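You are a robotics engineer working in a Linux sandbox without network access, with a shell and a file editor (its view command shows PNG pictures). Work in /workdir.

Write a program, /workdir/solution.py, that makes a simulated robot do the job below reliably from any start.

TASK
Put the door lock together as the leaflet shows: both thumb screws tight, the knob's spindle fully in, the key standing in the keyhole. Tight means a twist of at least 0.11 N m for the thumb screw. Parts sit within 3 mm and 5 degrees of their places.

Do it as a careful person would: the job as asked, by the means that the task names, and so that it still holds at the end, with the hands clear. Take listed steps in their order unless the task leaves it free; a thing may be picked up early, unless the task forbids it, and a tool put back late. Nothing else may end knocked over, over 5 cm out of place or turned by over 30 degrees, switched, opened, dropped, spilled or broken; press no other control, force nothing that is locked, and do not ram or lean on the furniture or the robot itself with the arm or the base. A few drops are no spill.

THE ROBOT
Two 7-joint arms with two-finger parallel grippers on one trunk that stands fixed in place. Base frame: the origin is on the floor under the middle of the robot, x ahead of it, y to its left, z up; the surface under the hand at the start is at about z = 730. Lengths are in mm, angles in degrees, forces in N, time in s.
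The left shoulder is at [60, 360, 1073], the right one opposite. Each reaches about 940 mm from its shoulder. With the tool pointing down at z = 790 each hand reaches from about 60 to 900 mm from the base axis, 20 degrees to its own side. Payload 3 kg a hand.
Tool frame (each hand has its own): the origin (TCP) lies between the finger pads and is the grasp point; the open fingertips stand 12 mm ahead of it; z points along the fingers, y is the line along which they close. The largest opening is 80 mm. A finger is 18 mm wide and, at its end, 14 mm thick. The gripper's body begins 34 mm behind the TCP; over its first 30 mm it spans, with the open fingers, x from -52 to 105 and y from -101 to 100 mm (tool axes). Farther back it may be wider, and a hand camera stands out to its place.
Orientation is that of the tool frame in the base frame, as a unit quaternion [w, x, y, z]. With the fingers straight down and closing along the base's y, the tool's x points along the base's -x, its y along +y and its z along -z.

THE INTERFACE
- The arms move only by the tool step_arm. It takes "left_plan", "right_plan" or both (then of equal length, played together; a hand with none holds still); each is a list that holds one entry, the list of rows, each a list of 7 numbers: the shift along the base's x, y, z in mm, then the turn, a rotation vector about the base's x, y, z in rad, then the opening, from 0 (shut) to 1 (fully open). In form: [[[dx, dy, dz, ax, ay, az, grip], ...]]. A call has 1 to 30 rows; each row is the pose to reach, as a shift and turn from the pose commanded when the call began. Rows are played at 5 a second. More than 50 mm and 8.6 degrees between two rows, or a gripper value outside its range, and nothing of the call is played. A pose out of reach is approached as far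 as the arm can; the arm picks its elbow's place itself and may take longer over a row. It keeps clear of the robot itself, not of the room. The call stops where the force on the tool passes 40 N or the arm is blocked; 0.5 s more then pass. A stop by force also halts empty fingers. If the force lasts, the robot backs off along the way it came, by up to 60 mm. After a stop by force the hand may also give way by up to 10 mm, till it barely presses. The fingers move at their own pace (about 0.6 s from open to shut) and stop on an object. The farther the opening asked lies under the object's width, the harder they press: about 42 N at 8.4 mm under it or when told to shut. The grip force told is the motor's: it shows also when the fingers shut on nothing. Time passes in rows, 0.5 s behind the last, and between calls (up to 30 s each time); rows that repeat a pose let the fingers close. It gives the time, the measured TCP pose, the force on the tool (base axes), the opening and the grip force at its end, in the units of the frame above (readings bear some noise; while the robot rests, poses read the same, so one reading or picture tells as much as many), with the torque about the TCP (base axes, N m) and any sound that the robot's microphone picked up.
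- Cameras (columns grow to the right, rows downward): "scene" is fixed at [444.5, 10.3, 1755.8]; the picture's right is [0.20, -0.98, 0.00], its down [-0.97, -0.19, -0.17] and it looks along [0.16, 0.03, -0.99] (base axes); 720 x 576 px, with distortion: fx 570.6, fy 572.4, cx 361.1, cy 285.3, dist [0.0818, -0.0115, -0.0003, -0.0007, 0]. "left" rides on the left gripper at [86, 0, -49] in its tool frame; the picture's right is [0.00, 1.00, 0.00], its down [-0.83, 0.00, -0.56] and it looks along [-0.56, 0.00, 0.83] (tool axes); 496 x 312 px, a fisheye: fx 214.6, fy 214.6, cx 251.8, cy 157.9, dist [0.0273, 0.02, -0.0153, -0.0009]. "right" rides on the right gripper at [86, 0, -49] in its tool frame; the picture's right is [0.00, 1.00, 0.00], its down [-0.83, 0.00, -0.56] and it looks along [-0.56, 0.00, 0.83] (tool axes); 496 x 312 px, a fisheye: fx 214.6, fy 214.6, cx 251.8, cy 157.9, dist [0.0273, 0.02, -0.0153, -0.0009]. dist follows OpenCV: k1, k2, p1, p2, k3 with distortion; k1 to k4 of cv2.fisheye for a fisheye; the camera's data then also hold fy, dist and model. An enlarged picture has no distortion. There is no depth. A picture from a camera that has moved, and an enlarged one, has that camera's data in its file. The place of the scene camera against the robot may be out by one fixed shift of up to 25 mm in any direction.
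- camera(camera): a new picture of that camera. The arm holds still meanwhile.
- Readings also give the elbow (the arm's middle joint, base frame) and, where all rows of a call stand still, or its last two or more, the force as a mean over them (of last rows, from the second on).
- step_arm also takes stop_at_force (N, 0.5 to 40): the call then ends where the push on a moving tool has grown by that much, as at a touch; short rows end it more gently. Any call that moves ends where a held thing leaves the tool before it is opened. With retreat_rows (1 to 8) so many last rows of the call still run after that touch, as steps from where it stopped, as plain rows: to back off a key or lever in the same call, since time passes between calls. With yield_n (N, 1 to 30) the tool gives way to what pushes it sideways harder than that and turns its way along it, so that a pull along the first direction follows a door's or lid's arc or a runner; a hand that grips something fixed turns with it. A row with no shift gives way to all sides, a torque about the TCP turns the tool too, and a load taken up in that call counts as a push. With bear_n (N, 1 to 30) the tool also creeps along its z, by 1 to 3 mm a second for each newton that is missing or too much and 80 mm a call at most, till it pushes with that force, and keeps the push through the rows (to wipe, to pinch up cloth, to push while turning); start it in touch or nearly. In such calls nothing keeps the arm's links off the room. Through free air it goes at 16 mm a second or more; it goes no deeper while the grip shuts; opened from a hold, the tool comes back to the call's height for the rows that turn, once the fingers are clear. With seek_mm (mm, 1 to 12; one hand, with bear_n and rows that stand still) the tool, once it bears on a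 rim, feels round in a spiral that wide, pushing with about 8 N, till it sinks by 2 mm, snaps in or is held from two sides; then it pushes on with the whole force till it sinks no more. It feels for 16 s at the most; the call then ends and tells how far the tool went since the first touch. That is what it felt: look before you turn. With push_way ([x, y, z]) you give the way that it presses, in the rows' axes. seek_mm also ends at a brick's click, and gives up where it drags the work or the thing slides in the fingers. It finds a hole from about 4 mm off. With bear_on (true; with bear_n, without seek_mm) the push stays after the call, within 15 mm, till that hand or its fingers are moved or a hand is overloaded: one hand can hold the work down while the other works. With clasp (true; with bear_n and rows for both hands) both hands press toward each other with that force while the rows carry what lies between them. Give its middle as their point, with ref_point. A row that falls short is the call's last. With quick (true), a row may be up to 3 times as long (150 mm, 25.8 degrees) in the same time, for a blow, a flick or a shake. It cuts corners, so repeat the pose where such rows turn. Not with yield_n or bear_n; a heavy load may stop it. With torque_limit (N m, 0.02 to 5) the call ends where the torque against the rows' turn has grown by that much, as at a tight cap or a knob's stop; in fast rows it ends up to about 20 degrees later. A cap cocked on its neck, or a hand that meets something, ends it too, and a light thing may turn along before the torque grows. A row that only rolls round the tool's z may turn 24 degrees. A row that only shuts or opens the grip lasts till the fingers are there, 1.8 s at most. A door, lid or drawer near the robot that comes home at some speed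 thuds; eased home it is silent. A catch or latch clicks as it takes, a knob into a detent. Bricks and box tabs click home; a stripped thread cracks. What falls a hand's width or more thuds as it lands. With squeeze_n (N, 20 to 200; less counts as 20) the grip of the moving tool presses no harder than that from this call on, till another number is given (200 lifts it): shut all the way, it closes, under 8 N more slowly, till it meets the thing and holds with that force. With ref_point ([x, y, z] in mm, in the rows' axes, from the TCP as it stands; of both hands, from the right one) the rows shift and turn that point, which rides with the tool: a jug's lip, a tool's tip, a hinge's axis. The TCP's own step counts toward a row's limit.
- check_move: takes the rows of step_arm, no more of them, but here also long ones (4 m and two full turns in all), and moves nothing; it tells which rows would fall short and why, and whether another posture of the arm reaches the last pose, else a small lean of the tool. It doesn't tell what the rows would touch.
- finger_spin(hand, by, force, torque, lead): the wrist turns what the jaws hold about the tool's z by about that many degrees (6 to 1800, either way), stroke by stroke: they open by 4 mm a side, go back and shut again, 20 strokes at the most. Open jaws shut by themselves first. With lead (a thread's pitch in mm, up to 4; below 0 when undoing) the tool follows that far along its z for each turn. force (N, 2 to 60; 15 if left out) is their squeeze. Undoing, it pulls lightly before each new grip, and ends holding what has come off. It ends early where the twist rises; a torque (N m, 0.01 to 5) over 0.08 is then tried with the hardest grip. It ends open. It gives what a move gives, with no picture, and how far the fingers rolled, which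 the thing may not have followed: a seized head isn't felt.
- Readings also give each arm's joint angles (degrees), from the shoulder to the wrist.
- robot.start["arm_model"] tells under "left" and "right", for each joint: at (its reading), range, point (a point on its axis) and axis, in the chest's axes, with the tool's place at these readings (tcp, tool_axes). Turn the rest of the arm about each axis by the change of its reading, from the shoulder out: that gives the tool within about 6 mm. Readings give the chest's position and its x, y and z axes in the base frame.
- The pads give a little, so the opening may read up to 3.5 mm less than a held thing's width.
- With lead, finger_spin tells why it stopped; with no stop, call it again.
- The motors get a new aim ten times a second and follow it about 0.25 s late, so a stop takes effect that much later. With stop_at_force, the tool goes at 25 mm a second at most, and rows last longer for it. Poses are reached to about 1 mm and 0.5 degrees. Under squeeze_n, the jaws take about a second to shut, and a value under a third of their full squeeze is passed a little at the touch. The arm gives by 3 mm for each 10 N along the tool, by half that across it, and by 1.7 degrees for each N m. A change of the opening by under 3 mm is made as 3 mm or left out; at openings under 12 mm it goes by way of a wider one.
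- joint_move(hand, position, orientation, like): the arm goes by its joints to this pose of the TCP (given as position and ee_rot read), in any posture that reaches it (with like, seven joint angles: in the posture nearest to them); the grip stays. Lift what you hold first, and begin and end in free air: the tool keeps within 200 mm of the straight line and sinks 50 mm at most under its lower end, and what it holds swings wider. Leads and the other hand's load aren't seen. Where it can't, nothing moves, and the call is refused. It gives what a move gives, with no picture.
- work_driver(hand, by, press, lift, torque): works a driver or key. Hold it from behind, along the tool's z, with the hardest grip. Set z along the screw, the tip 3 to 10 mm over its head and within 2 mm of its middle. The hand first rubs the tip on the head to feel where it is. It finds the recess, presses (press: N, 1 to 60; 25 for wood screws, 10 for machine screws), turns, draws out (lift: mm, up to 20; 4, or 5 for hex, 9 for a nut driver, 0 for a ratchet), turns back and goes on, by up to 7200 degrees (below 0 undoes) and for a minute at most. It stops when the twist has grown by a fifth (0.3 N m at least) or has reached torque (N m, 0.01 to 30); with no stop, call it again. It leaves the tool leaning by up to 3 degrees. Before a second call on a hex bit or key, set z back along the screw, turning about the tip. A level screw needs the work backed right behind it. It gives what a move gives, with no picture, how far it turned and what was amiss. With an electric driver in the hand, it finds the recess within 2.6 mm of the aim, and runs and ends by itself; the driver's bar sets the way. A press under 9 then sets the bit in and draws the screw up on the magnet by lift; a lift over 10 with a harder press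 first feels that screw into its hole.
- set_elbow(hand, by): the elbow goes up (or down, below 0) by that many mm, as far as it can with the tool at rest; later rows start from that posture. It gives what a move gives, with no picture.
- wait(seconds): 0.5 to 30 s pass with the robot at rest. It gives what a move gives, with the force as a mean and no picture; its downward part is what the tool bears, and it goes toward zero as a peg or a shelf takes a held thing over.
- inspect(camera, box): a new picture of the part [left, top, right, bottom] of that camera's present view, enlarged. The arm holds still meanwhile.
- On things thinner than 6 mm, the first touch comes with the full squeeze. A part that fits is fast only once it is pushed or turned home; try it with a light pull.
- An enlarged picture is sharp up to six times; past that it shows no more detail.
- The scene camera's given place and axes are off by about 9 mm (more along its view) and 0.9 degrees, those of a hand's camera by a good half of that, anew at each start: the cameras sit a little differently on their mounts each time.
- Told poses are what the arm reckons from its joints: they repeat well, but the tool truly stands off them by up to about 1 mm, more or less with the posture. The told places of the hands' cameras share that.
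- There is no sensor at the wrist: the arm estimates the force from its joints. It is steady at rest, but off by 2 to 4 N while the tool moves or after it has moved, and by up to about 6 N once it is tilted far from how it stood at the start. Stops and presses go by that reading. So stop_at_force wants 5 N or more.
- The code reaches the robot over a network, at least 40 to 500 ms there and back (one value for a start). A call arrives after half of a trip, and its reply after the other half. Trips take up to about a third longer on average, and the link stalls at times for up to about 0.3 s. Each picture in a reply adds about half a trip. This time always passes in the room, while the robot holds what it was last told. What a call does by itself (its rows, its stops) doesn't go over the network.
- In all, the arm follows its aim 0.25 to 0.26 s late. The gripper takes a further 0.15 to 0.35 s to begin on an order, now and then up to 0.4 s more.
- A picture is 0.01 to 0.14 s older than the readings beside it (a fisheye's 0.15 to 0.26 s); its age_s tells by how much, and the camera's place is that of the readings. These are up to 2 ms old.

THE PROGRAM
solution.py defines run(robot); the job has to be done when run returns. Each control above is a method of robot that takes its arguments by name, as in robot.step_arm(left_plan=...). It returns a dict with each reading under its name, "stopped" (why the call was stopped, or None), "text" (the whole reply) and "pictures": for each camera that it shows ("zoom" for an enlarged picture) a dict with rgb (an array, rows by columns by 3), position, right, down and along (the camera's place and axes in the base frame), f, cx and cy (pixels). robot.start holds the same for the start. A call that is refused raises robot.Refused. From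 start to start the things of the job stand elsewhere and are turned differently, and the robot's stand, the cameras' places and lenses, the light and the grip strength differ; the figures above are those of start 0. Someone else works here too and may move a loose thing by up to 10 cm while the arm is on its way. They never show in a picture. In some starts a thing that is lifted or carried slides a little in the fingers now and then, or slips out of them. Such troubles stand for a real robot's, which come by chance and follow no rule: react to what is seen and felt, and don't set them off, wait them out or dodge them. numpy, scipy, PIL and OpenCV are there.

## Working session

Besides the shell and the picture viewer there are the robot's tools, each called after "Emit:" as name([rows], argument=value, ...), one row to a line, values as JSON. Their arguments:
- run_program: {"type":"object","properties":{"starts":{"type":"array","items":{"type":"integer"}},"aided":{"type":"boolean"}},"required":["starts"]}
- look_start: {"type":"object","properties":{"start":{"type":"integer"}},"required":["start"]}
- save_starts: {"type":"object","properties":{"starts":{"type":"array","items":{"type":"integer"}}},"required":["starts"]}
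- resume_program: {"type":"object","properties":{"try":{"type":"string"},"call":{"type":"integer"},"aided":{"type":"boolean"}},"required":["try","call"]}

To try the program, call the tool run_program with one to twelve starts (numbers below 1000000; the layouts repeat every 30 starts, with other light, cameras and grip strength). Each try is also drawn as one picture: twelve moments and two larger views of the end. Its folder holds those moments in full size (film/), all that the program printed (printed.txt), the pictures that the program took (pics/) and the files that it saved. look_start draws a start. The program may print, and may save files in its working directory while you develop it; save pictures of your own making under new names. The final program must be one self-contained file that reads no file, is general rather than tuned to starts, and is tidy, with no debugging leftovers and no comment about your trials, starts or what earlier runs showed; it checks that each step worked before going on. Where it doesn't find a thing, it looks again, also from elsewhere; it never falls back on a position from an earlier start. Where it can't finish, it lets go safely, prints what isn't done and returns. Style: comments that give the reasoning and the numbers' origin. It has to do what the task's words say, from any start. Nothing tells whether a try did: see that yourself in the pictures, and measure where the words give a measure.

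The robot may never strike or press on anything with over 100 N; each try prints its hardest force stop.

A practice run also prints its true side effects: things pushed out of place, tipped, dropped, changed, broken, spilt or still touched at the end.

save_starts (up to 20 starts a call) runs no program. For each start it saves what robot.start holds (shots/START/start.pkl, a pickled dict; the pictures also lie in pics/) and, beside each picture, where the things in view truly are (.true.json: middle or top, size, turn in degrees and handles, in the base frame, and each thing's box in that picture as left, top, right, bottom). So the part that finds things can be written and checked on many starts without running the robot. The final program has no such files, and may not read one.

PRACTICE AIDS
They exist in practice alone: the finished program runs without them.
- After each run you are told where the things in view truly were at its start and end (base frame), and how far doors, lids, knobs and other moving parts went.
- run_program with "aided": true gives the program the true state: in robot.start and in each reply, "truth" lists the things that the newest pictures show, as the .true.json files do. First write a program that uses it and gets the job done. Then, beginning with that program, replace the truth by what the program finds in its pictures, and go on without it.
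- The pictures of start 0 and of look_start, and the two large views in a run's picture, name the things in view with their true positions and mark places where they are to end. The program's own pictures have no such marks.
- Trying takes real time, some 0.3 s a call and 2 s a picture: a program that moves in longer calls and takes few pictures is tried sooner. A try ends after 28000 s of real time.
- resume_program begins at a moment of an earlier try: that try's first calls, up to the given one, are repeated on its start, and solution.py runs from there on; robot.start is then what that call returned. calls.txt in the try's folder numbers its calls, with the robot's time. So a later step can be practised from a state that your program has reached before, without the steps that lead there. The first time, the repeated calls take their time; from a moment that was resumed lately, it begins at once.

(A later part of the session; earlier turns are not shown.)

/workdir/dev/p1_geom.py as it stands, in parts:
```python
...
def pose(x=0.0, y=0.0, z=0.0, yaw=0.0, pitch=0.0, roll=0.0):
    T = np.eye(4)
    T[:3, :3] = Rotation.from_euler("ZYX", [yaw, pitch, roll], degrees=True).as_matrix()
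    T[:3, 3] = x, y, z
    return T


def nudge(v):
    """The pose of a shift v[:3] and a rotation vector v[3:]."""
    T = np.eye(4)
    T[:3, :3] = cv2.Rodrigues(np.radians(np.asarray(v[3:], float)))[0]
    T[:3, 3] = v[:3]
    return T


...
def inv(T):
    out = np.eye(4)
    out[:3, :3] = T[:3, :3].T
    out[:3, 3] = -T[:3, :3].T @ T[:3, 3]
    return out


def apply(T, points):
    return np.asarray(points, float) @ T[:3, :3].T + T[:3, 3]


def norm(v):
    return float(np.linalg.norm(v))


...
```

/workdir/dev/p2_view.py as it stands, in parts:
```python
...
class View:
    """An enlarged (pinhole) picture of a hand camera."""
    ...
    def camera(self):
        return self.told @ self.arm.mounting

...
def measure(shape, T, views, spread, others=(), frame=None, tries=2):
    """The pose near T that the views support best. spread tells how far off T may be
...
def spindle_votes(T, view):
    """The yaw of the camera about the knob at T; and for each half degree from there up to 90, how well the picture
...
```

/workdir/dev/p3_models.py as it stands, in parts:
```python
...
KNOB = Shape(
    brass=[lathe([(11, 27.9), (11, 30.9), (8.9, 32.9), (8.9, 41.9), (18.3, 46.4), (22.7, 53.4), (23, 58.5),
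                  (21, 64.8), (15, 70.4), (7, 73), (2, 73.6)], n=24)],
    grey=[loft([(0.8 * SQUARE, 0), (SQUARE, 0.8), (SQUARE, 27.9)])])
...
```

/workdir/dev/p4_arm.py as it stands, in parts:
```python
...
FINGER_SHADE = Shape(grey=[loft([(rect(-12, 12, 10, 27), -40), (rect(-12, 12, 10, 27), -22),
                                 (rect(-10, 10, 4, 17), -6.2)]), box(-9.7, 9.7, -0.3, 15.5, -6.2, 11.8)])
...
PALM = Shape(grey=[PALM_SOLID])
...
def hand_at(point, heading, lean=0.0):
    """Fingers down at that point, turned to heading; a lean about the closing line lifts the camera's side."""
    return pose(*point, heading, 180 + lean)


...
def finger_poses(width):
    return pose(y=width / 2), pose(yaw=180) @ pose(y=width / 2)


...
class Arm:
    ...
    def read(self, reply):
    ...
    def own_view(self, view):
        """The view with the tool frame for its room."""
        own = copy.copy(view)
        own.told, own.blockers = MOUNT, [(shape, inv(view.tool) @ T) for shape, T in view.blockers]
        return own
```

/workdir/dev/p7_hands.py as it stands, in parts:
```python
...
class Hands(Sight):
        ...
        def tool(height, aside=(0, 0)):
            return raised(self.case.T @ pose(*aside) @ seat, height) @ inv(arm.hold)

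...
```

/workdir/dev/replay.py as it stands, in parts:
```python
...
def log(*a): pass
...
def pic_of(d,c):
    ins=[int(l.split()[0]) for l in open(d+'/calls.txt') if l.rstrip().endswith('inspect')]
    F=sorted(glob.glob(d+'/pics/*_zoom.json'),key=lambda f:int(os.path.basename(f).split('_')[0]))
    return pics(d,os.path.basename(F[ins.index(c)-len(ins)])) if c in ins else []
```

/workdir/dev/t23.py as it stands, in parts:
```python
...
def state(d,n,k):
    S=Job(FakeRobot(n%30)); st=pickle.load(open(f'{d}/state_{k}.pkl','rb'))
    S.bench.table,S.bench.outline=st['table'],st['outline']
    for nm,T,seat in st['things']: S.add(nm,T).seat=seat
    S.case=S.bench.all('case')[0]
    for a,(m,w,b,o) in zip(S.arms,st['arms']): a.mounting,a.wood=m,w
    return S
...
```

```bash
cd /workdir && grep -v '  fit' runs/039_start166/log.txt | sed -n '/checkpoint 7/,$p' | grep -v -E '^\[[0-9]+s c[0-9]+\]   held' | sed -E 's/  +/ /g; s/; the commanded pose.*//' | cut -c1-190 | head -130
```

```text
[765s c524] ## checkpoint 7 call 524
[765s c524] == cover right cost 0.0 at [ 746. -128. 753.] tilt 1 grasp [-36.05 15.05 18.3 ] [ -0. 0. 0. -113.] 34.2 0 wind 30
[772s c525] unwind left 122
[774s c526] unwound 14
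[788s c543] insert cover
[796s c546] DROP cover [676. 40. 781.] share 0.5
[798s c548] TROUBLE injected drop
[805s c552] find again case [668.58 59.97 742.27]
[820s c558] found again case [668.57 59.88 742.7 ] tilt 0
[820s c558] truth [668.0, 61.0, 742.0] tilt 0 off 1.4
[820s c558] find again cover [676.52 39.77 806.39]
[843s c571] unwind left 120
[846s c572] unwound 14
[859s c579] examined cover [694.52 -4.23 758.82] -> [694.04 -4.38 757.56] tilt 4 s 0.64
[859s c579] found again cover [694.04 -4.38 757.56] tilt 4
[859s c579] truth [695.0, -4.0, 759.0] tilt 4 off 1.8
[859s c579] == cover right cost 0.0 at [694. -4. 758.] tilt 4 grasp [-36.05 15.05 18.3 ] [ -0. 0. 0. -113.] 34.2 0 wind 21
[886s c597] insert cover
[905s c638] seated cover [-0.48 0.47 -0.03 -0.09 -0.03 0.49]
[905s c638] ## checkpoint 8 call 638
[905s c638] == thumb screw left cost 0.0 at [588. -78. 767.] tilt 0 grasp [-0. 0. 23.] [ 0. -0. 0. 0.] 25.1 0 wind 14
[926s c649] insert thumb screw
[937s c665] ! step_arm {'stop_at_force': 7} stopped in row 7 (left hand): the force on the tool changed by as much as was asked
[942s c679] seated thumb screw [ 0.17 0.84 0.47 -0.12 -0.02 -0.06]
[946s c685] screw 19.16 [667.63 60.35] -124.0
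[1012s c688] keys ['stopped', 'text', 't', 'chest position', 'chest axes', 'fingers rolled', 'strokes', 'truth', 'pictures']
[1012s c688] ! finger_spin {'hand': 'left', 'by': 900.0, 'lead': 0.8, 'torque': 0.13} fingers rolled: 900.0 | strokes: 7
[1072s c689] ! finger_spin {'hand': 'left', 'by': 900.0, 'lead': 0.8, 'torque': 0.13} fingers rolled: 900.0 | strokes: 7
[1108s c690] ! finger_spin {'hand': 'left', 'by': 655.0686198684989, 'lead': 0.8, 'torque': 0.13} fingers rolled: 354.0 | strokes: 5 | stopped: the twist at the wrist rose to the torque aske
[1110s c696] screw 14.35 [666.7 61.05] -124.5
[1110s c696] ## checkpoint 9 call 696
[1110s c696] == thumb screw left cost 0.0 at [ 601. -121. 767.] tilt 0 grasp [-0. 0. 23.] [ 0. -0. 0. 0.] 25.1 0 wind 1
[1124s c706] insert thumb screw
[1128s c709] DROP thumb screw [632. -13. 792.] share 0.27
[1130s c711] TROUBLE injected drop
[1134s c713] find again cover [667.4 61.18 757.19]
[1144s c718] found again cover [667.38 61.08 757.12] tilt 0
[1144s c718] truth [667.0, 62.0, 758.0] tilt 0 off 1.3
[1144s c718] find again thumb screw [631.55 -13.2 816.93]
[1150s c719] unwind left 104
[1152s c720] unwound 3
[1185s c739] examined thumb screw [641.55 6.8 748.92] -> [644.06 5.59 754.75] tilt 9 s 0.6
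[1185s c739] found again thumb screw [644.06 5.59 754.75] tilt 9
[1185s c739] truth [642.0, 6.0, 754.0] tilt 0 off 2.2
[1185s c739] == thumb screw left cost 9.6 at [644. 6. 755.] tilt 9 grasp [-9.04 -0.27 23.49] [ 2. -34. 0. 179.] 25.19754511058474 0 wind 20
[1211s c749] insert thumb screw
[1216s c753] TROUBLE the lock is not where it was
[1216s c754] set_down thumb screw [610. 224. 731.] tilt 48
[1220s c755] ! step_arm {} stopped in row 7 (left hand): the held thing left the tool
[1220s c755] TROUBLE the left hand did not get where it was sent (stopped in row 7 (left hand): the held thing left the tool
[1224s c757] find again cover [667.38 61.08 757.12]
[1252s c770] examined cover [667.38 61.08 757.12] -> [667.38 61.08 757.12] tilt 0 s 0.0
[1294s c789] examined cover [661.38 197.08 758.82] -> [661.88 196.85 758.54] tilt 1 s 0.58
[1319s c796] examined cover [679.38 177.08 745.82] -> [662.26 196.64 757.27] tilt 0 s 0.67
[1319s c796] found again cover [662.26 196.64 757.27] tilt 0
[1319s c796] truth [662.0, 197.0, 758.0] tilt 0 off 0.9
[1319s c796] find again thumb screw [658.65 146.13 782.76]
[1361s c815] examined thumb screw [664.65 136.13 739.92] -> [664.52 137.11 754.46] tilt 15 s 0.58
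[1380s c822] examined thumb screw [626.65 190.13 775.92] -> [626.75 191.32 747.4 ] tilt 27 s 0.37
[1399s c829] examined thumb screw [680.65 226.13 775.92] -> [682.25 230.02 755. ] tilt 154 s 0.43
[1418s c836] examined thumb screw [658.65 146.13 782.76] -> [666.14 135.07 754.3 ] tilt 8 s 0.65
[1418s c836] found again thumb screw [666.14 135.07 754.3 ] tilt 8
[1418s c836] truth [664.0, 136.0, 754.0] tilt 0 off 2.4
[1418s c836] == thumb screw left cost 16.6 at [666. 135. 754.] tilt 8 grasp [ 2.51 -5.25 25.11] [-17. -10. -0. -60.] 20.1 0 wind 22
[1441s c846] insert thumb screw
[1443s c847] ! step_arm {} stopped in row 6 (left hand): the held thing left the tool
[1443s c847] TROUBLE the left hand did not get where it was sent (stopped in row 6 (left hand): the held thing left the tool
[1446s c849] find again cover [662.26 196.64 757.27]
[1474s c862] examined cover [662.26 196.64 757.27] -> [653.97 199.18 757.67] tilt 1 s 0.61
[1474s c862] found again cover [653.97 199.18 757.67] tilt 1
[1474s c862] truth [654.0, 200.0, 758.0] tilt 0 off 0.9
[1474s c862] find again thumb screw [660.56 144.76 793.21]
[1518s c881] examined thumb screw [646.56 136.76 739.92] -> [649.04 136.68 754.48] tilt 11 s 0.56
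[1538s c888] examined thumb screw [676.56 224.76 775.92] -> [678.51 229.7 755.1 ] tilt 158 s 0.51
[1557s c895] examined thumb screw [618.56 198.76 761.92] -> [616.61 201.4 752.13] tilt 112 s 0.43
[1576s c902] examined thumb screw [660.56 144.76 793.21] -> [645.74 136.1 755.01] tilt 17 s 0.49
[1576s c902] found again thumb screw [649.04 136.68 754.48] tilt 11
[1576s c902] truth [647.0, 139.0, 754.0] tilt 0 off 3.1
[1576s c902] == thumb screw left cost 11.0 at [649. 137. 754.] tilt 11 grasp [ 1.65 1.58 25.08] [-11. 3. 0. -15.] 26.056375752806503 0 wind 22
[1597s c910] ! step_arm {} stopped in row 6 (left hand): the held thing left the tool
[1597s c910] TROUBLE the left hand did not get where it was sent (stopped in row 6 (left hand): the held thing left the tool
[1600s c912] find again cover [653.97 199.18 757.67]
[1613s c917] found again cover [654.21 198.52 757.59] tilt 1
[1613s c917] truth [654.0, 199.0, 758.0] tilt 0 off 0.7
[1613s c917] find again thumb screw [649.14 136.46 768.49]
[1631s c925] examined thumb screw [649.14 136.46 768.49] -> [650.31 138.68 755.41] tilt 25 s 0.53
[1668s c944] examined thumb screw [649.14 136.46 748.92] -> [648.35 139.59 755.32] tilt 23 s 0.54
[1688s c951] examined thumb screw [677.14 224.46 775.92] -> [678.31 229.78 754.72] tilt 156 s 0.45
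[1707s c958] examined thumb screw [619.14 194.46 775.92] -> [613.13 204.51 749.24] tilt 42 s 0.47
[1707s c958] found again thumb screw [648.35 139.59 755.32] tilt 23
[1707s c958] truth [648.0, 138.0, 754.0] tilt 0 off 2.1
[1707s c958] == thumb screw left cost 10.8 at [648. 140. 755.] tilt 23 grasp [-0.66 2.79 26.13] [ -23. -2. -0. -105.] 25.527110201178516 0 wind 13
[1728s c968] TROUBLE the thumb screw does not show in the fingers
[1732s c971] ! step_arm {} heard: thud | stopped in row 10 (left hand): the held thing left the tool
[1732s c971] TROUBLE the left hand did not get where it was sent (stopped in row 10 (left hand): the held thing left the tool
[1736s c973] find again cover [654.21 198.52 757.59]
[1766s c986] examined cover [654.21 198.52 757.59] -> [654.21 198.52 757.59] tilt 1 s 0.0
[1809s c1005] examined cover [648.21 328.52 772.82] -> [646.75 334.03 757.2 ] tilt 0 s 0.67
[1809s c1005] found again cover [646.75 334.03 757.2 ] tilt 0
[1809s c1005] truth [646.0, 335.0, 758.0] tilt 0 off 1.5
[1809s c1005] find again thumb screw [640.53 345.99 840.02]
[1854s c1024] examined thumb screw [640.53 271.99 748.92] -> [640.25 274.83 754.91] tilt 19 s 0.56
[1874s c1031] examined thumb screw [610.53 337.99 775.92] -> [612.6 335.34 745.58] tilt 12 s 0.46
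[1894s c1038] examined thumb screw [670.53 363.99 775.92] -> [678.44 368.89 753.95] tilt 43 s 0.52
[1914s c1045] examined thumb screw [640.53 345.99 840.02] -> [663.98 367.59 756.34] tilt 50 s 0.57
[1914s c1045] found again thumb screw [640.25 274.83 754.91] tilt 19
[1914s c1045] truth [640.0, 274.0, 754.0] tilt 0 off 1.3
[1914s c1045] == thumb screw left cost 10.1 at [640. 275. 755.] tilt 19 grasp [-0.29 -0.62 24.94] [ 4. 6. 0. -179.] 25.439768186858032 0 wind 24
[1943s c1058] insert thumb screw
[1946s c1064] TROUBLE the lock is not where it was
[1946s c1065] set_down thumb screw [614. 110. 731.] tilt 56
[1952s c1066] ! step_arm {} stopped in row 16 (left hand): the held thing left the tool
[1952s c1066] TROUBLE the left hand did not get where it was sent (stopped in row 16 (left hand): the held thing left the tool
[1955s c1068] find again cover [646.75 334.03 757.2 ]
[1983s c1081] examined cover [646.75 334.03 757.2 ] -> [646.75 334.03 757.2 ] tilt 0 s 0.0
[2027s c1100] examined cover [650.75 394.03 758.82] -> [650.81 393.52 757.96] tilt 1 s 0.63
[2027s c1100] found again cover [650.81 393.52 757.96] tilt 1
[2027s c1100] truth [650.0, 394.0, 758.0] tilt 0 off 0.9
[2027s c1100] find again thumb screw [617.94 334.71 782.59]
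[2074s c1119] examined thumb screw [617.94 340.71 739.92] -> [619.79 341.51 754.58] tilt 7 s 0.66
[2074s c1119] found again thumb screw [619.79 341.51 754.58] tilt 7
[2074s c1119] truth [618.0, 341.0, 754.0] tilt 0 off 1.9
[2074s c1119] == thumb screw left cost 9.8 at [620. 342. 755.] tilt 7 grasp [ 2.22 0.98 26.32] [ 14. -32. 0. -156.] 25.1 0 wind 51
[2096s c1129] insert thumb screw
[2098s c1130] ! step_arm {} stopped in row 6 (left hand): the held thing left the tool
[2098s c1130] TROUBLE the left hand did not get where it was sent (stopped in row 6 (left hand): the held thing left the tool
[2102s c1132] find again cover [650.81 393.52 757.96]
[2133s c1145] examined cover [650.81 393.52 757.96] -> [641.35 382.85 758.47] tilt 1 s 0.63
[2133s c1145] found again cover [641.35 382.85 758.47] tilt 1
[2133s c1145] truth [641.0, 383.0, 758.0] tilt 0 off 0.6
```

```bash
cd /workdir && grep -v '  fit' runs/039_start154/log.txt | sed -n '/checkpoint 2/,/checkpoint 5/p' | sed -E 's/  +/ /g; s/; the commanded pose.*//' | cut -c1-190 | grep -v -E 'truth|find again|unw' | head -90; grep -v '  fit' runs/039_start151/log.txt | sed -n '/checkpoint 11/,$p' | grep '==' | sed -E 's/  +/ /g'
```

```text
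[384s c222] ## checkpoint 2 call 222
[384s c222] == lever left cost 6.0 at [836. 215. 751.] tilt 0 grasp [45.71 0. 12.72] [ 0. -15. 0. 0.] 30.8 2.5 wind 25
[412s c232] insert lever
[423s c235] held [-18.89 -13.37 43.32 0.15 -0.34 0.23] None
[428s c242] held [-17.19 -12.56 28.19 -0.2 0.04 -0.41] None
[435s c250] held [-18.67 -12.67 12.92 -0.11 1.95 -0.04] None
[440s c257] held [-18.15 -13.36 28.74 0.26 0.31 -0.12] None
[440s c262] TROUBLE the lever has slid too far in the fingers
[444s c264] set_down lever [656. 438. 730.] tilt 4
[483s c279] examined lever [655.99 463.96 733.34] -> [655.73 464.18 731.07] tilt 0 s 0.82
[483s c279] found again lever [655.73 464.18 731.07] tilt 0
[507s c285] found again case [683.77 -29.78 741.48] tilt 0
[530s c294] examined lever [655.73 464.18 731.07] -> [655.83 464.12 731.25] tilt 0 s 0.82
[530s c294] found again lever [655.83 464.12 731.25] tilt 0
[530s c294] == lever left cost 6.3 at [656. 464. 731.] tilt 0 grasp [47. 0. 12.9] [ 0. -0. 0. 0.] 30.8 0.5 wind 57
[563s c304] insert lever
[576s c307] held [-17.41 -13.29 43.44 0.16 -0.06 0.28] None
[580s c313] held [-17.88 -12.73 28.16 0.21 -0.08 0.11] None
[586s c321] held [-17.95 -12.26 8.76 0.28 -0.14 0.12] None
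[593s c334] seated lever [ 0.11 -0.06 0.44 -0.04 -0.08 0.65]
[593s c334] ## checkpoint 3 call 334
[593s c334] == lever left cost 11.6 at [854. 163. 751.] tilt 0 grasp [45.71 0. 12.72] [ 0. -15. 0. 0.] 30.8 2.5 wind 46
[620s c344] insert lever
[632s c347] held [-18.03 -13.09 43.77 0.19 0.04 -0.05] None
[636s c354] held [-18.03 -12.98 27.81 0.17 0.11 -0.09] None
[641s c360] ! step_arm {'stop_at_force': 7} stopped in row 6 (left hand): the force on the tool changed by as much as was asked
[644s c361] ! step_arm {'bear_n': 7, 'seek_mm': 2, 'push_way': [0, 0, -1]} the left tool went since the first touch: [-0.3, 0.2, -5.3] | stopped in row 2 (left hand): it sank and bears again
[644s c362] held [-18.76 -12.97 19.08 0.18 6.35 0.47] stopped in row 2 (left hand): it sank and bears again, or is held from two sides
[650s c369] held [-17.8 -12.3 28.1 0.15 -0.25 -0.07] None
[650s c373] TROUBLE the lever has slid too far in the fingers
[658s c378] set_down lever [656. 438. 730.] tilt 6
[697s c393] examined lever [655.99 463.96 734.34] -> [656.26 464.55 731.4 ] tilt 0 s 0.81
[697s c393] found again lever [656.26 464.55 731.4 ] tilt 0
[721s c399] found again case [683.84 -30.16 741.36] tilt 0
[744s c408] examined lever [656.26 464.55 731.4 ] -> [656.28 464.44 731. ] tilt 1 s 0.82
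[744s c408] found again lever [656.28 464.44 731. ] tilt 1
[744s c408] == lever left cost 12.3 at [656. 464. 731.] tilt 1 grasp [48.29 0. 14.82] [ 0. 15. 0. 0.] 30.8 0.5 wind 79
[777s c417] ! step_arm {} stopped in row 6 (left hand): the held thing left the tool
[777s c417] TROUBLE the left hand did not get where it was sent (stopped in row 6 (left hand): the held thing left the tool
[797s c425] found again case [683.93 -29.97 741.09] tilt 0
[840s c446] examined lever [656.22 464.87 730.94] -> [656.18 465.54 730.99] tilt 1 s 0.83
[840s c446] found again lever [656.18 465.54 730.99] tilt 1
[840s c446] == lever left cost 13.8 at [656. 466. 731.] tilt 1 grasp [48.29 0. 14.82] [ 0. 15. 0. 0.] 30.8 0.5 wind 71
[872s c456] insert lever
[886s c459] held [-17.45 -12.95 43.32 0.31 0.04 0.44] None
[890s c465] held [-18.32 -12.65 28.06 0.1 -0.23 0.06] None
[895s c471] held [-17.9 -13.04 12.1 0.17 0.45 0.49] None
[901s c482] seated lever [-0.29 0.15 0.18 0.05 -0.13 0.27]
[901s c482] ## checkpoint 4 call 482
[901s c482] == latch bolt left cost 3.5 at [734. 246. 737.] tilt 0 grasp [36. 0. 13.5] [ 0. -0. 0. 0.] 31.0 0 wind 35
[919s c497] insert latch bolt
[926s c503] held [52.59 33.93 36.15 0.05 -4.11 0.64] None
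[932s c507] ! step_arm {} stopped in row 4 (left hand): the held thing left the tool
[932s c507] TROUBLE the left hand did not get where it was sent (stopped in row 4 (left hand): the held thing left the tool
[976s c526] examined case [683.88 -30.15 741.9 ] -> [687.6 -36.58 740.92] tilt 0 s 0.76
[976s c526] found again case [687.6 -36.58 740.92] tilt 0
[1014s c545] examined latch bolt [675.21 -72.44 745.71] -> [674.84 -72.22 751.43] tilt 31 s 0.73
[1014s c545] found again latch bolt [674.84 -72.22 751.43] tilt 31
[1014s c545] seated latch bolt [ -0.34 -3.39 13.32 -31.26 -0.48 -2.75]
[1014s c545] == latch bolt left cost 16.9 at [675. -72. 751.] tilt 31 grasp [ 9.64 -20.48 22.05] [ 7. 8. 0. 77.] 30.091306795792207 0.5 wind 16
[1041s c555] ! step_arm {} stopped in row 6 (left hand): the held thing left the tool
[1041s c555] TROUBLE the left hand did not get where it was sent (stopped in row 6 (left hand): the held thing left the tool
[1060s c563] found again case [687.94 -36.78 741.11] tilt 0
[1101s c583] examined latch bolt [694.5 -63.08 745.71] -> [694.43 -63.03 749.33] tilt 8 s 0.71
[1101s c583] found again latch bolt [694.43 -63.03 749.33] tilt 8
[1101s c583] seated latch bolt [-21.9 -4.79 5.4 -1.77 7.94 1.48]
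[1101s c583] == latch bolt right cost 18.3 at [694. -63. 749.] tilt 8 grasp [-105.96 -12.52 15.79] [ 1. -8. 0. -90.] 16.282915575859306 0.5 wind 31
[1125s c594] held [27.18 28.34 11.75 -1.85 13.2 1.49] None
[1125s c594] set_down latch bolt [ 620. -138. 730.] tilt 0
[1127s c595] ! step_arm {} stopped in row 4 (right hand): the held thing left the tool
[1127s c595] TROUBLE the right hand did not get where it was sent (stopped in row 4 (right hand): the held thing left the tool
[1142s c602] found again case [687.69 -36.53 741.12] tilt 0
[1182s c622] examined latch bolt [695.57 -59.68 745.71] -> [692.15 -61.11 749.36] tilt 8 s 0.73
[1182s c622] found again latch bolt [692.15 -61.11 749.36] tilt 8
[1182s c622] seated latch bolt [-20.08 -6. 5.51 -1.39 7.85 2.41]
[1182s c622] == latch bolt right cost 18.0 at [692. -61. 749.] tilt 8 grasp [-76.81 6.86 15.34] [ 0. -8. 0. 0.] 13.6 0.5 wind 25
[1204s c631] held [32.03 28.38 22.03 -0.87 7.88 2.45] None
[1204s c631] set_down latch bolt [ 620. -138. 730.] tilt 0
[1215s c637] == latch bolt left cost 4.9 at [ 656. -136. 737.] tilt 0 grasp [36. 0. 13.5] [ 0. -0. 0. 0.] 31.0 0 wind 12
[1238s c655] insert latch bolt
[1243s c661] held [52.91 34.15 39.01 0.3 -1.34 -0.94] None
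[1248s c669] held [52.61 34.3 24.92 0.11 -0.07 0.2 ] None
[1256s c679] held [51.88 34.27 3.81 -0.17 1.42 0.79] None
[1264s c691] held [50.91 33.92 24.37 0.34 0.1 -0.24] None
[1272s c698] ! step_arm {'stop_at_force': 7} stopped in row 5 (left hand): the force on the tool changed by as much as was asked
[1279s c699] ! step_arm {'bear_n': 7, 'seek_mm': 2, 'push_way': [0, 0, -1]} the left tool went since the first touch: [-1.4, 2.9, -18.8] | stopped in row 2 (left hand): it sank and bears aga
[1279s c704] held [52.54 32.45 5.49 -0.14 4.28 -0.29] stopped in row 2 (left hand): it sank and bears again, or is held from two sides
[1287s c716] held [52.31 34.38 24.14 -0.14 -0.48 -0.72] None
[1295s c723] ! step_arm {'stop_at_force': 7} stopped in row 5 (left hand): the force on the tool changed by as much as was asked
[1300s c724] ! step_arm {'bear_n': 7, 'seek_mm': 2, 'push_way': [0, 0, -1]} the left tool went since the first touch: [1.1, 0.4, -17.9] | stopped in row 2 (left hand): it sank and bears agai
[1440s c790] == key right cost 0.0 at [ 674. -307. 773.] tilt 0 grasp [-0. -0. 64.5] [ 0. -0. 0. 90.] 13.0 0 wind 7
[1529s c835] == key right cost 12.3 at [ 662. -175. 743.] tilt 86 grasp [ 0.03 -2.15 39.2 ] [ 86. 1. 0. -89.] 12 2.5 wind 33
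[1596s c861] == key right cost 8.7 at [ 662. -175. 744.] tilt 88 grasp [ 0.01 -3.97 36.85] [ 61. 0. 0. -90.] 12 0 wind 0
[1706s c904] == key right cost 10.8 at [ 662. -175. 743.] tilt 88 grasp [ 0.01 -2.62 36.81] [ 61. 0. 0. -90.] 12 0 wind 7
[1771s c928] == key right cost 21.7 at [ 662. -175. 744.] tilt 89 grasp [-5.14 8.2 81.04] [-66. -16. -0. 71.] 15.415144604805704 2.5 wind 9
[1834s c952] == key right cost 6.9 at [ 614. -495. 735.] tilt 89 grasp [-8.14 1.85 24.47] [-20. -87. -0. -13.] 15.0 0 wind 5
[1873s c965] == key left cost 4.9 at [640. -0. 998.] tilt 0 grasp [-0. 0. 64.5] [ -0. -0. -0. -90.] 13.0 0 wind 0
```

```bash
cd /workdir && grep -v '  fit' runs/039_start154/log.txt | sed -n '/checkpoint 10/,/checkpoint 11/p' | sed -E 's/  +/ /g; s/; the commanded pose.*//' | cut -c1-190 | grep -v -E 'truth|find again|unw' | head -50; grep -E 'seated (follower|spring)' runs/039_start1{54,66}/log.txt;  grep -v '  fit' runs/039_start151/log.txt | sed -n '/checkpoint 10/,/checkpoint 11/p' | grep -E 'spindle|=='
```

```text
[2409s c1189] ## checkpoint 10 call 1189
[2409s c1189] == knob right cost 0.0 at [ 712. -481. 766.] tilt 0 grasp [-0. 0. 60.3] [ 0. -0. 0. 0.] 55.2 0 wind 1
[2430s c1200] spindle 57.5 room yaw -34.3
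[2430s c1200] insert knob
[2436s c1203] DROP knob [ 712. -445. 784.] share 0.05
[2439s c1205] TROUBLE injected drop
[2459s c1215] found again cover [683.53 -36.15 757.07] tilt 0
[2500s c1237] examined knob [ 787.71 -454.48 745.57] -> [ 787.75 -453.93 744.6 ] tilt 72 s 0.72
[2500s c1237] found again knob [ 787.75 -453.93 744.6 ] tilt 72
[2500s c1237] == knob right cost 12.7 at [ 788. -454. 745.] tilt 72 grasp [-0.67 0.15 66.81] [ 9. 41. 0. 168.] 55.2 0 wind 21
[2538s c1248] spindle 13.5 room yaw -105.8
[2538s c1248] insert knob
[2545s c1251] held [-38.02 15.25 53.68 0.48 3.74 90.76] None
[2545s c1252] spindle 13.0 room yaw -83.9
[2549s c1257] held [-35.57 14.88 37.71 0.15 0.32 90.09] None
[2549s c1258] spindle 30.0 room yaw -66.1
[2557s c1263] ! step_arm {'stop_at_force': 7} stopped in row 14 (right hand): the force on the tool changed by as much as was asked
[2566s c1264] ! step_arm {'bear_n': 7, 'seek_mm': 2, 'push_way': [0, 0, -1]} the right tool went since the first touch: [0.3, 0.1, -12.6] | stopped in row 2 (right hand): it sank and bears a
[2566s c1266] held [-36.33 16.09 6.41 -0.33 -0.72 90.38] stopped in row 2 (right hand): it sank and bears again, or is held from two sides
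[2572s c1275] seated knob [0.46 0.55 0.32 0.07 0.28 0.15]
[2572s c1275] ## checkpoint 11 call 1275
runs/039_start154/log.txt:[1436s c813] seated follower [ 0.32 -0.11  0.1   0.12 -0.09  0.35]
runs/039_start154/log.txt:[1621s c907] seated spring [ 0.02 -0.14 -0.2   0.02  0.12 -1.31]
runs/039_start166/log.txt:[711s c481] seated follower [ 0.08  0.21 -0.    0.08  0.1  -0.05]
runs/039_start166/log.txt:[752s c519] seated spring [-0.14  0.14 -0.06  0.01 -0.07 -0.58]
[1264s c698] == knob left cost 0.0 at [ 567. -213.  766.] tilt 0 grasp [-0.   0.  60.3] [ 0. -0.  0.  0.] 55.2 0 wind 1
[1285s c709] spindle 50.5 room yaw -40.0
[1358s c745] == knob right cost 4.7 at [ 597. -161.  745.] tilt 71 grasp [ 0.98 -0.28 62.83] [ 19.  69.   0. -16.] 55.2 0.5 wind 36
[1399s c762] == knob left cost 0.0 at [636. -82. 767.] tilt 0 grasp [-0.   0.  60.3] [ 0. -0.  0.  0.] 55.2 0 wind 6
[1422s c774] spindle 85.5 room yaw 176.1
[1428s c777] spindle 85.0 room yaw -91.2
[1430s c781] spindle 85.5 room yaw -89.7
```

```bash
cd /workdir && cat dev/replay.py | head -40; cat dev/t22.py; ls runs/039_start154/pics | tail -5; sed -n '1240,1260p' runs/039_start154/calls.txt | cut -c1-150
```

```text
import re
exec(open('/workdir/dev/lib.py').read())
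def log(*a): pass
def save_state(*a): pass
def replay(d,n):
    """Job with the run's mountings, and the first survey's views"""
    S=Job(FakeRobot(n%30)); txt=open(d+'/log.txt').read()
    for a in S.arms:
        a.mounting=nudge([float(x) for x in re.search(rf'calibrated {a.name} \[([^\]]*)\]',txt).group(1).split()])
    P=pics(d,"0[0-4]?_zoom.json"); V=[View(p,S.arms[i//11]) for i,p in enumerate(P[:22]) if i%11>=3]
    for a in S.arms: a.wood=np.median(np.vstack([colour(v.tone[::8,::8]).reshape(-1,3) for v in V if v.arm is a]),0)
    return S,V,P
def mosaic(S,V,h=4,area=(480,1000,-680,680)):
    ch=Chart(V,S.bench.table,area); W,H=ch.size*2; tot=np.zeros((H,W,3),np.float32); cnt=np.zeros((H,W),np.float32)
    for v in V:
        r=ch.rectified(v,h)
        if r:
            (i,j),tone,mask=r; tot[2*j:2*j+mask.shape[0],2*i:2*i+mask.shape[1]]+=(np.exp(tone)-25)*mask[...,None]; cnt[2*j:2*j+mask.shape[0],2*i:2*i+mask.shape[1]]+=mask
    return np.uint8(np.clip(tot/np.maximum(cnt,0.5)[...,None],0,255))[:,:,::-1].copy(),ch
def pic_of(d,c):
    ins=[int(l.split()[0]) for l in open(d+'/calls.txt') if l.rstrip().endswith('inspect')]
    F=sorted(glob.glob(d+'/pics/*_zoom.json'),key=lambda f:int(os.path.basename(f).split('_')[0]))
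    return pics(d,os.path.basename(F[ins.index(c)-len(ins)])) if c in ins else []
__name__='x'; exec(open('/workdir/dev/t21.py').read())
R=[]
for i in range(0,len(D),3):
    C=[spindle_votes(T,v) for n,tag,v,T,yaw in D[i:i+3]]; yaw=D[i+2][4]
    R.append([wrap(yaw_of(C[2][0]@pose(yaw=sum(C[k][1] for k in ks).argmax()/2))-yaw,90) for ks in ((0,),(1,),(2,),(0,1),(1,2),(0,1,2))])
print(np.array(R).T.round(1))
997_zoom.png
998_zoom.json
998_zoom.png
999_zoom.json
999_zoom.png
1240 2528.7 s step_arm
1241 2529.0 s inspect
1242 2530.8 s step_arm
1243 2533.6 s step_arm
1244 2535.7 s step_arm
1245 2537.6 s step_arm
1246 2537.9 s inspect
1247 2538.3 s inspect
1248 2538.9 s inspect
1249 2544.6 s step_arm
1250 2544.9 s inspect
1251 2545.3 s inspect
1252 2545.9 s inspect
1253 2546.4 s inspect
1254 2546.8 s inspect
1255 2548.7 s step_arm
1256 2548.9 s inspect
1257 2549.3 s inspect
1258 2550.0 s inspect
1259 2550.4 s inspect
1260 2550.8 s inspect
```

```bash
cd /workdir && cat dev/t21.py; cat > dev/t43.py <<'EOF'
exec(open('/workdir/dev/t23.py').read().split("if __name__")[0])
d='/workdir/runs/039_start154'; S=state(d,154,10); arm=S.arms[1]; ims=[]
G=np.eye(4); 
for c in (1248,1252,1258):
    v=View(pic_of(d,c)[0],arm); im=v.rgb[:,:,::-1]; ims.append(cv2.resize(im,None,fx=1.2,fy=1.2))
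cv2.imwrite('out/a.png',np.hstack(ims))
EOF
python3 dev/t43.py
```

```text
exec(open('/workdir/dev/lib.py').read())
D=[]
for n in (0,2,14):
    for d in pickle.load(open(f'runs/029_start{n}/data.pkl','rb')):
        arm=fakearm('r'); arm.mounting=d['mounting']; c=d['told']
        v=View(dict(rgb=d['rgb'],f=d['f'],cx=d['centre'][0],cy=d['centre'][1],right=c[:3,0],down=c[:3,1],along=c[:3,2],position=c[:3,3]),arm)
        D.append((n,d['tag'],v,v.tool@d['hold'],d['truth'][0]['yaw'] if d['truth'] else None))
if __name__=='__main__':
    ims=[]
    for n,tag,v,T,yaw in D[:18:1]:
        uv=v.pixels(apply(inv(v.camera)@T,[0,0,6.])).astype(int)
        ims.append(cv2.resize(v.rgb[max(0,uv[1]-80):uv[1]+80,uv[0]-80:uv[0]+80,::-1],(240,240),interpolation=cv2.INTER_CUBIC))
    cv2.imwrite('out/sp.png',np.hstack([np.vstack(ims[i:i+3]) for i in range(0,18,3)]))
    for n,tag,v,T,yaw in D:
        print(n,tag,yaw,round(v.f),round(wrap(yaw-yaw_of(v.tool@DOWN),90)),round(wrap(yaw_of(spindle_yaw(T,v))-yaw,90),1))
```

View /workdir/out/a.png

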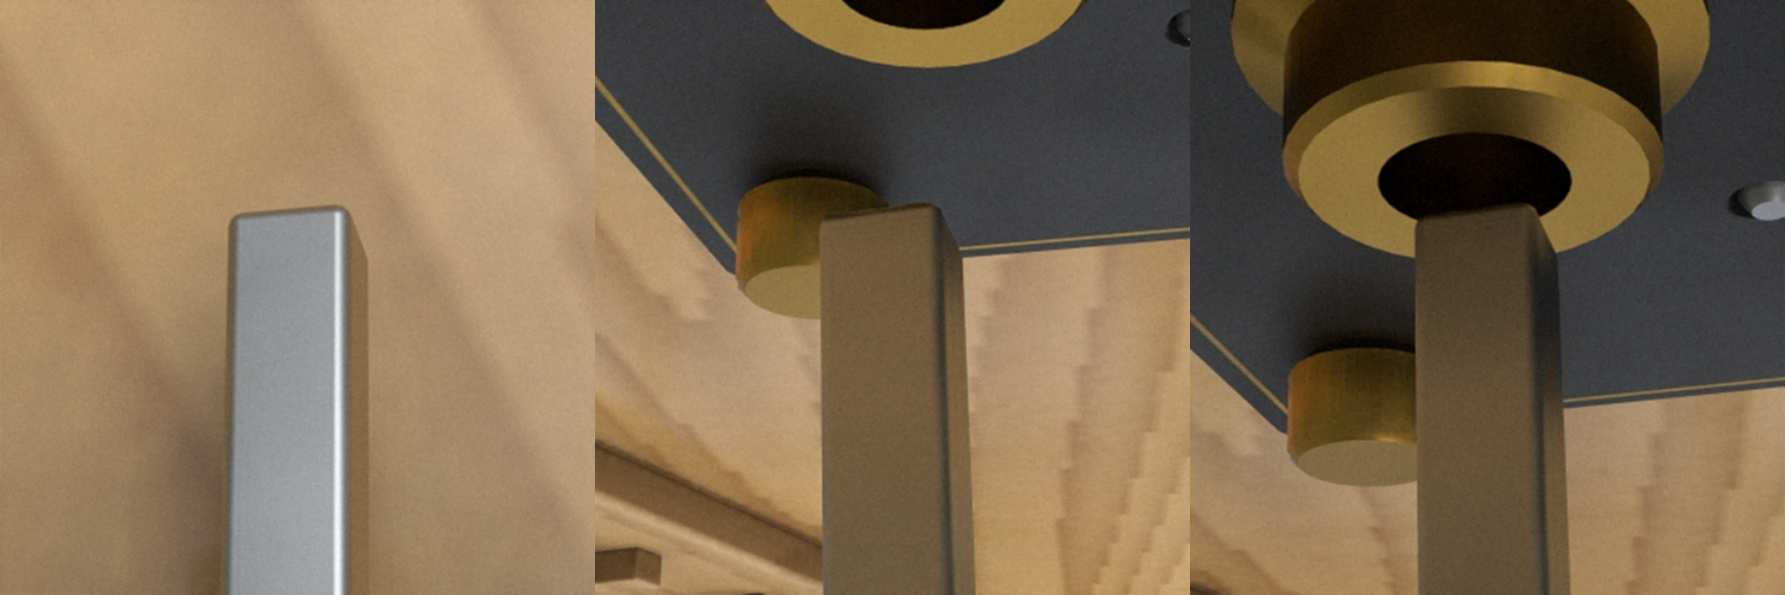

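```bash
cd /workdir && python3 dev/t22.py; cat > dev/t44.py <<'EOF'
# all knob looks of past runs: vote curves
exec(open('/workdir/dev/t23.py').read().split("if __name__")[0])
out=[]
for d in sorted(glob.glob('/workdir/runs/03[0-9]_start*')):
    if not os.path.exists(d+'/state_10.pkl'): continue
    n=int(d.split('start')[1]); S=state(d,n,10); looks=[]
    for l in open(d+'/log.txt'):
        m=re.match(r'\[\d+s c(\d+)\] == knob (\w+).*grasp \[([^\]]*)\] \[([^\]]*)\]',l)
        if m:
            if len(looks)>=3: out.append((d,looks))
            looks=[]; arm=S.arms[m[2]=='right']; p=[float(x) for x in m[3].split()]; a=[float(x) for x in m[4].split()]
            G=nudge(np.r_[p,a[:3]])@hand_at((0,0,0),a[3]); H=inv(G)
        m=re.match(r'\[\d+s c(\d+)\] spindle ([\d.]+)',l)
        if m:
            c=int(m[1]); P=pic_of(d,c)
            if not P: continue
            v=View(P[0],arm); vs=[View(q,arm) for k in range(c-3,c) for q in pic_of(d,k)]; vs=[w for w in vs if norm(w.told[:3,3]-v.told[:3,3])<0.5]
            for w in vs: w.blockers=[(PALM,w.tool),*((FINGER_SHADE,w.tool@T) for T in finger_poses(44))]
            own=[arm.own_view(w) for w in vs]
            f=measure(KNOB,H,own,(2,0.7,2,1.5,4,4),(),pose(z=6),3); f=measure(KNOB,f.T,own,(0.5,0.4,0.5,0.6,1.2,1.2),(),pose(z=6),1); H=f.T
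            v.maps={}; v.arm=types.SimpleNamespace(mounting=arm.mounting); looks.append((v,v.tool@H,float(m[2]),f.support))
    if len(looks)>=3: out.append((d,looks))
pickle.dump([(d,[(v.rgb,v.f,v.centre,v.told,v.arm.mounting,T,x,s) for v,T,x,s in L]) for d,L in out],open('/workdir/dev/cal/knobs.pkl','wb'))
for d,L in out:
    C=[spindle_votes(T,v)[1] for v,T,_,_ in L]; e=apply(inv(L[0][1]),L[0][0].camera[:3,3])
    print(d[-12:],'r/z %.1f'%(norm(e[:2])/e[2]),'logged',L[-1][2],'sum',sum(C).argmax()/2,'each',[c.argmax()/2 for c in C],'peak',[round(float(c.max()),2) for c in C],'at sum',[round(float(c[sum(C).argmax()]-c.max()),2) for c in C])
EOF
OMP_NUM_THREADS=1 python3 dev/t44.py
```

```text
030_start121 r/z 0.8 logged 49.5 sum 49.5 each [np.float64(50.0), np.float64(50.0), np.float64(49.0)] peak [-0.78, -0.11, 0.75] at sum [-0.01, -0.01, -0.02]
030_start123 r/z 0.8 logged 62.0 sum 62.0 each [np.float64(61.5), np.float64(62.5), np.float64(62.0)] peak [-1.45, -1.23, 0.41] at sum [-0.02, -0.01, 0.0]
030_start127 r/z 0.8 logged 2.5 sum 2.5 each [np.float64(2.5), np.float64(2.0), np.float64(3.0)] peak [-1.83, -0.62, -0.13] at sum [0.0, -0.01, -0.0]
030_start129 r/z 0.7 logged 2.0 sum 2.0 each [np.float64(4.0), np.float64(1.5), np.float64(2.0)] peak [-2.55, -0.62, -0.35] at sum [-0.03, -0.0, 0.0]
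030_start135 r/z 1.6 logged 13.0 sum 12.0 each [np.float64(12.0), np.float64(12.5), np.float64(12.0)] peak [-1.3, -0.91, -0.43] at sum [0.0, -0.0, 0.0]
030_start144 r/z 1.4 logged 77.5 sum 77.5 each [np.float64(77.0), np.float64(30.0), np.float64(77.0)] peak [-1.47, -1.28, -0.37] at sum [-0.0, -0.42, -0.0]
030_start147 r/z 0.7 logged 50.5 sum 50.5 each [np.float64(50.5), np.float64(49.5), np.float64(51.5)] peak [-1.14, -0.1, 0.66] at sum [0.0, -0.02, -0.01]
033_start131 r/z 0.8 logged 87.5 sum 87.0 each [np.float64(87.0), np.float64(87.5), np.float64(87.5)] peak [-2.07, -0.99, -0.37] at sum [0.0, -0.0, -0.01]
033_start132 r/z 0.7 logged 83.0 sum 83.0 each [np.float64(39.0), np.float64(83.0), np.float64(82.0)] peak [-2.77, -1.01, -0.69] at sum [-0.24, 0.0, -0.01]
033_start133 r/z 0.9 logged 57.5 sum 58.0 each [np.float64(58.0), np.float64(83.5), np.float64(58.0)] peak [-0.86, -0.99, 0.63] at sum [0.0, -0.58, 0.0]
033_start134 r/z 0.7 logged 26.0 sum 26.0 each [np.float64(26.0), np.float64(26.0), np.float64(26.0)] peak [-1.82, -0.03, 0.32] at sum [0.0, 0.0, 0.0]
033_start137 r/z 0.8 logged 36.5 sum 35.0 each [np.float64(35.0), np.float64(35.5), np.float64(34.5)] peak [-1.81, 0.19, 0.68] at sum [0.0, -0.01, -0.0]
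033_start138 r/z 0.7 logged 4.5 sum 4.0 each [np.float64(4.5), np.float64(88.0), np.float64(31.0)] peak [-2.69, -0.5, -0.82] at sum [-0.0, -0.03, -0.07]
033_start140 r/z 0.8 logged 71.0 sum 71.5 each [np.float64(72.0), np.float64(71.0), np.float64(71.5)] peak [-1.34, -0.59, 0.26] at sum [-0.0, -0.01, 0.0]
033_start141 r/z 0.8 logged 83.0 sum 83.5 each [np.float64(83.5), np.float64(84.0), np.float64(83.0)] peak [-2.55, -0.82, -0.25] at sum [0.0, -0.01, -0.0]
035_start120 r/z 0.8 logged 55.0 sum 55.5 each [np.float64(55.5), np.float64(56.0), np.float64(56.0)] peak [-2.0, 0.03, 0.2] at sum [0.0, -0.0, -0.01]
035_start142 r/z 0.8 logged 16.5 sum 16.5 each [np.float64(17.0), np.float64(14.0), np.float64(16.5)] peak [-1.92, -0.56, -0.41] at sum [-0.0, -0.02, 0.0]
035_start143 r/z 0.8 logged 6.0 sum 5.5 each [np.float64(6.0), np.float64(5.5), np.float64(5.5)] peak [-2.66, -0.46, -0.39] at sum [-0.0, 0.0, 0.0]
035_start146 r/z 0.8 logged 28.5 sum 26.5 each [np.float64(27.5), np.float64(26.5), np.float64(26.5)] peak [-1.08, -1.26, 0.28] at sum [-0.01, 0.0, 0.0]
035_start148 r/z 0.8 logged 63.0 sum 63.0 each [np.float64(63.5), np.float64(62.0), np.float64(63.0)] peak [-0.91, -0.57, 0.39] at sum [-0.01, -0.01, 0.0]
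035_start149 r/z 0.8 logged 23.0 sum 23.0 each [np.float64(23.5), np.float64(24.5), np.float64(22.0)] peak [-1.53, -1.13, 0.15] at sum [-0.0, -0.03, -0.01]
035_start160 r/z 0.7 logged 41.0 sum 40.0 each [np.float64(40.5), np.float64(39.5), np.float64(39.5)] peak [-2.11, -0.12, 0.18] at sum [-0.01, -0.0, -0.0]
035_start168 r/z 0.8 logged 6.5 sum 7.0 each [np.float64(6.5), np.float64(6.5), np.float64(30.0)] peak [-1.71, 0.06, -0.74] at sum [-0.0, -0.0, -0.03]
039_start151 r/z 0.8 logged 85.5 sum 85.5 each [np.float64(85.5), np.float64(85.5), np.float64(85.5)] peak [-0.91, -0.18, -0.32] at sum [0.0, 0.0, 0.0]
039_start154 r/z 2.0 logged 30.0 sum 24.0 each [np.float64(12.5), np.float64(13.5), np.float64(28.5)] peak [-1.11, -0.87, -0.52] at sum [-0.12, -0.17, -0.06]
039_start157 r/z 0.8 logged 1.5 sum 1.5 each [np.float64(1.5), np.float64(1.5), np.float64(1.5)] peak [-1.48, -0.61, -0.12] at sum [0.0, 0.0, 0.0]Traceback (most recent call last):
  File "/workdir/dev/t22.py", line 5, in <module>
    R.append([wrap(yaw_of(C[2][0]@pose(yaw=sum(C[k][1] for k in ks).argmax()/2))-yaw,90) for ks in ((0,),(1,),(2,),(0,1),(1,2),(0,1,2))])
                          ~~~~~~~^~~~~~~~~~~~~~~~~~~~~~~~~~~~~~~~~~~~~~~~~~~~~~
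ValueError: matmul: Input operand 0 does not have enough dimensions (has 0, gufunc core with signature (n?,k),(k,m?)->(n?,m?) requires 1)
```

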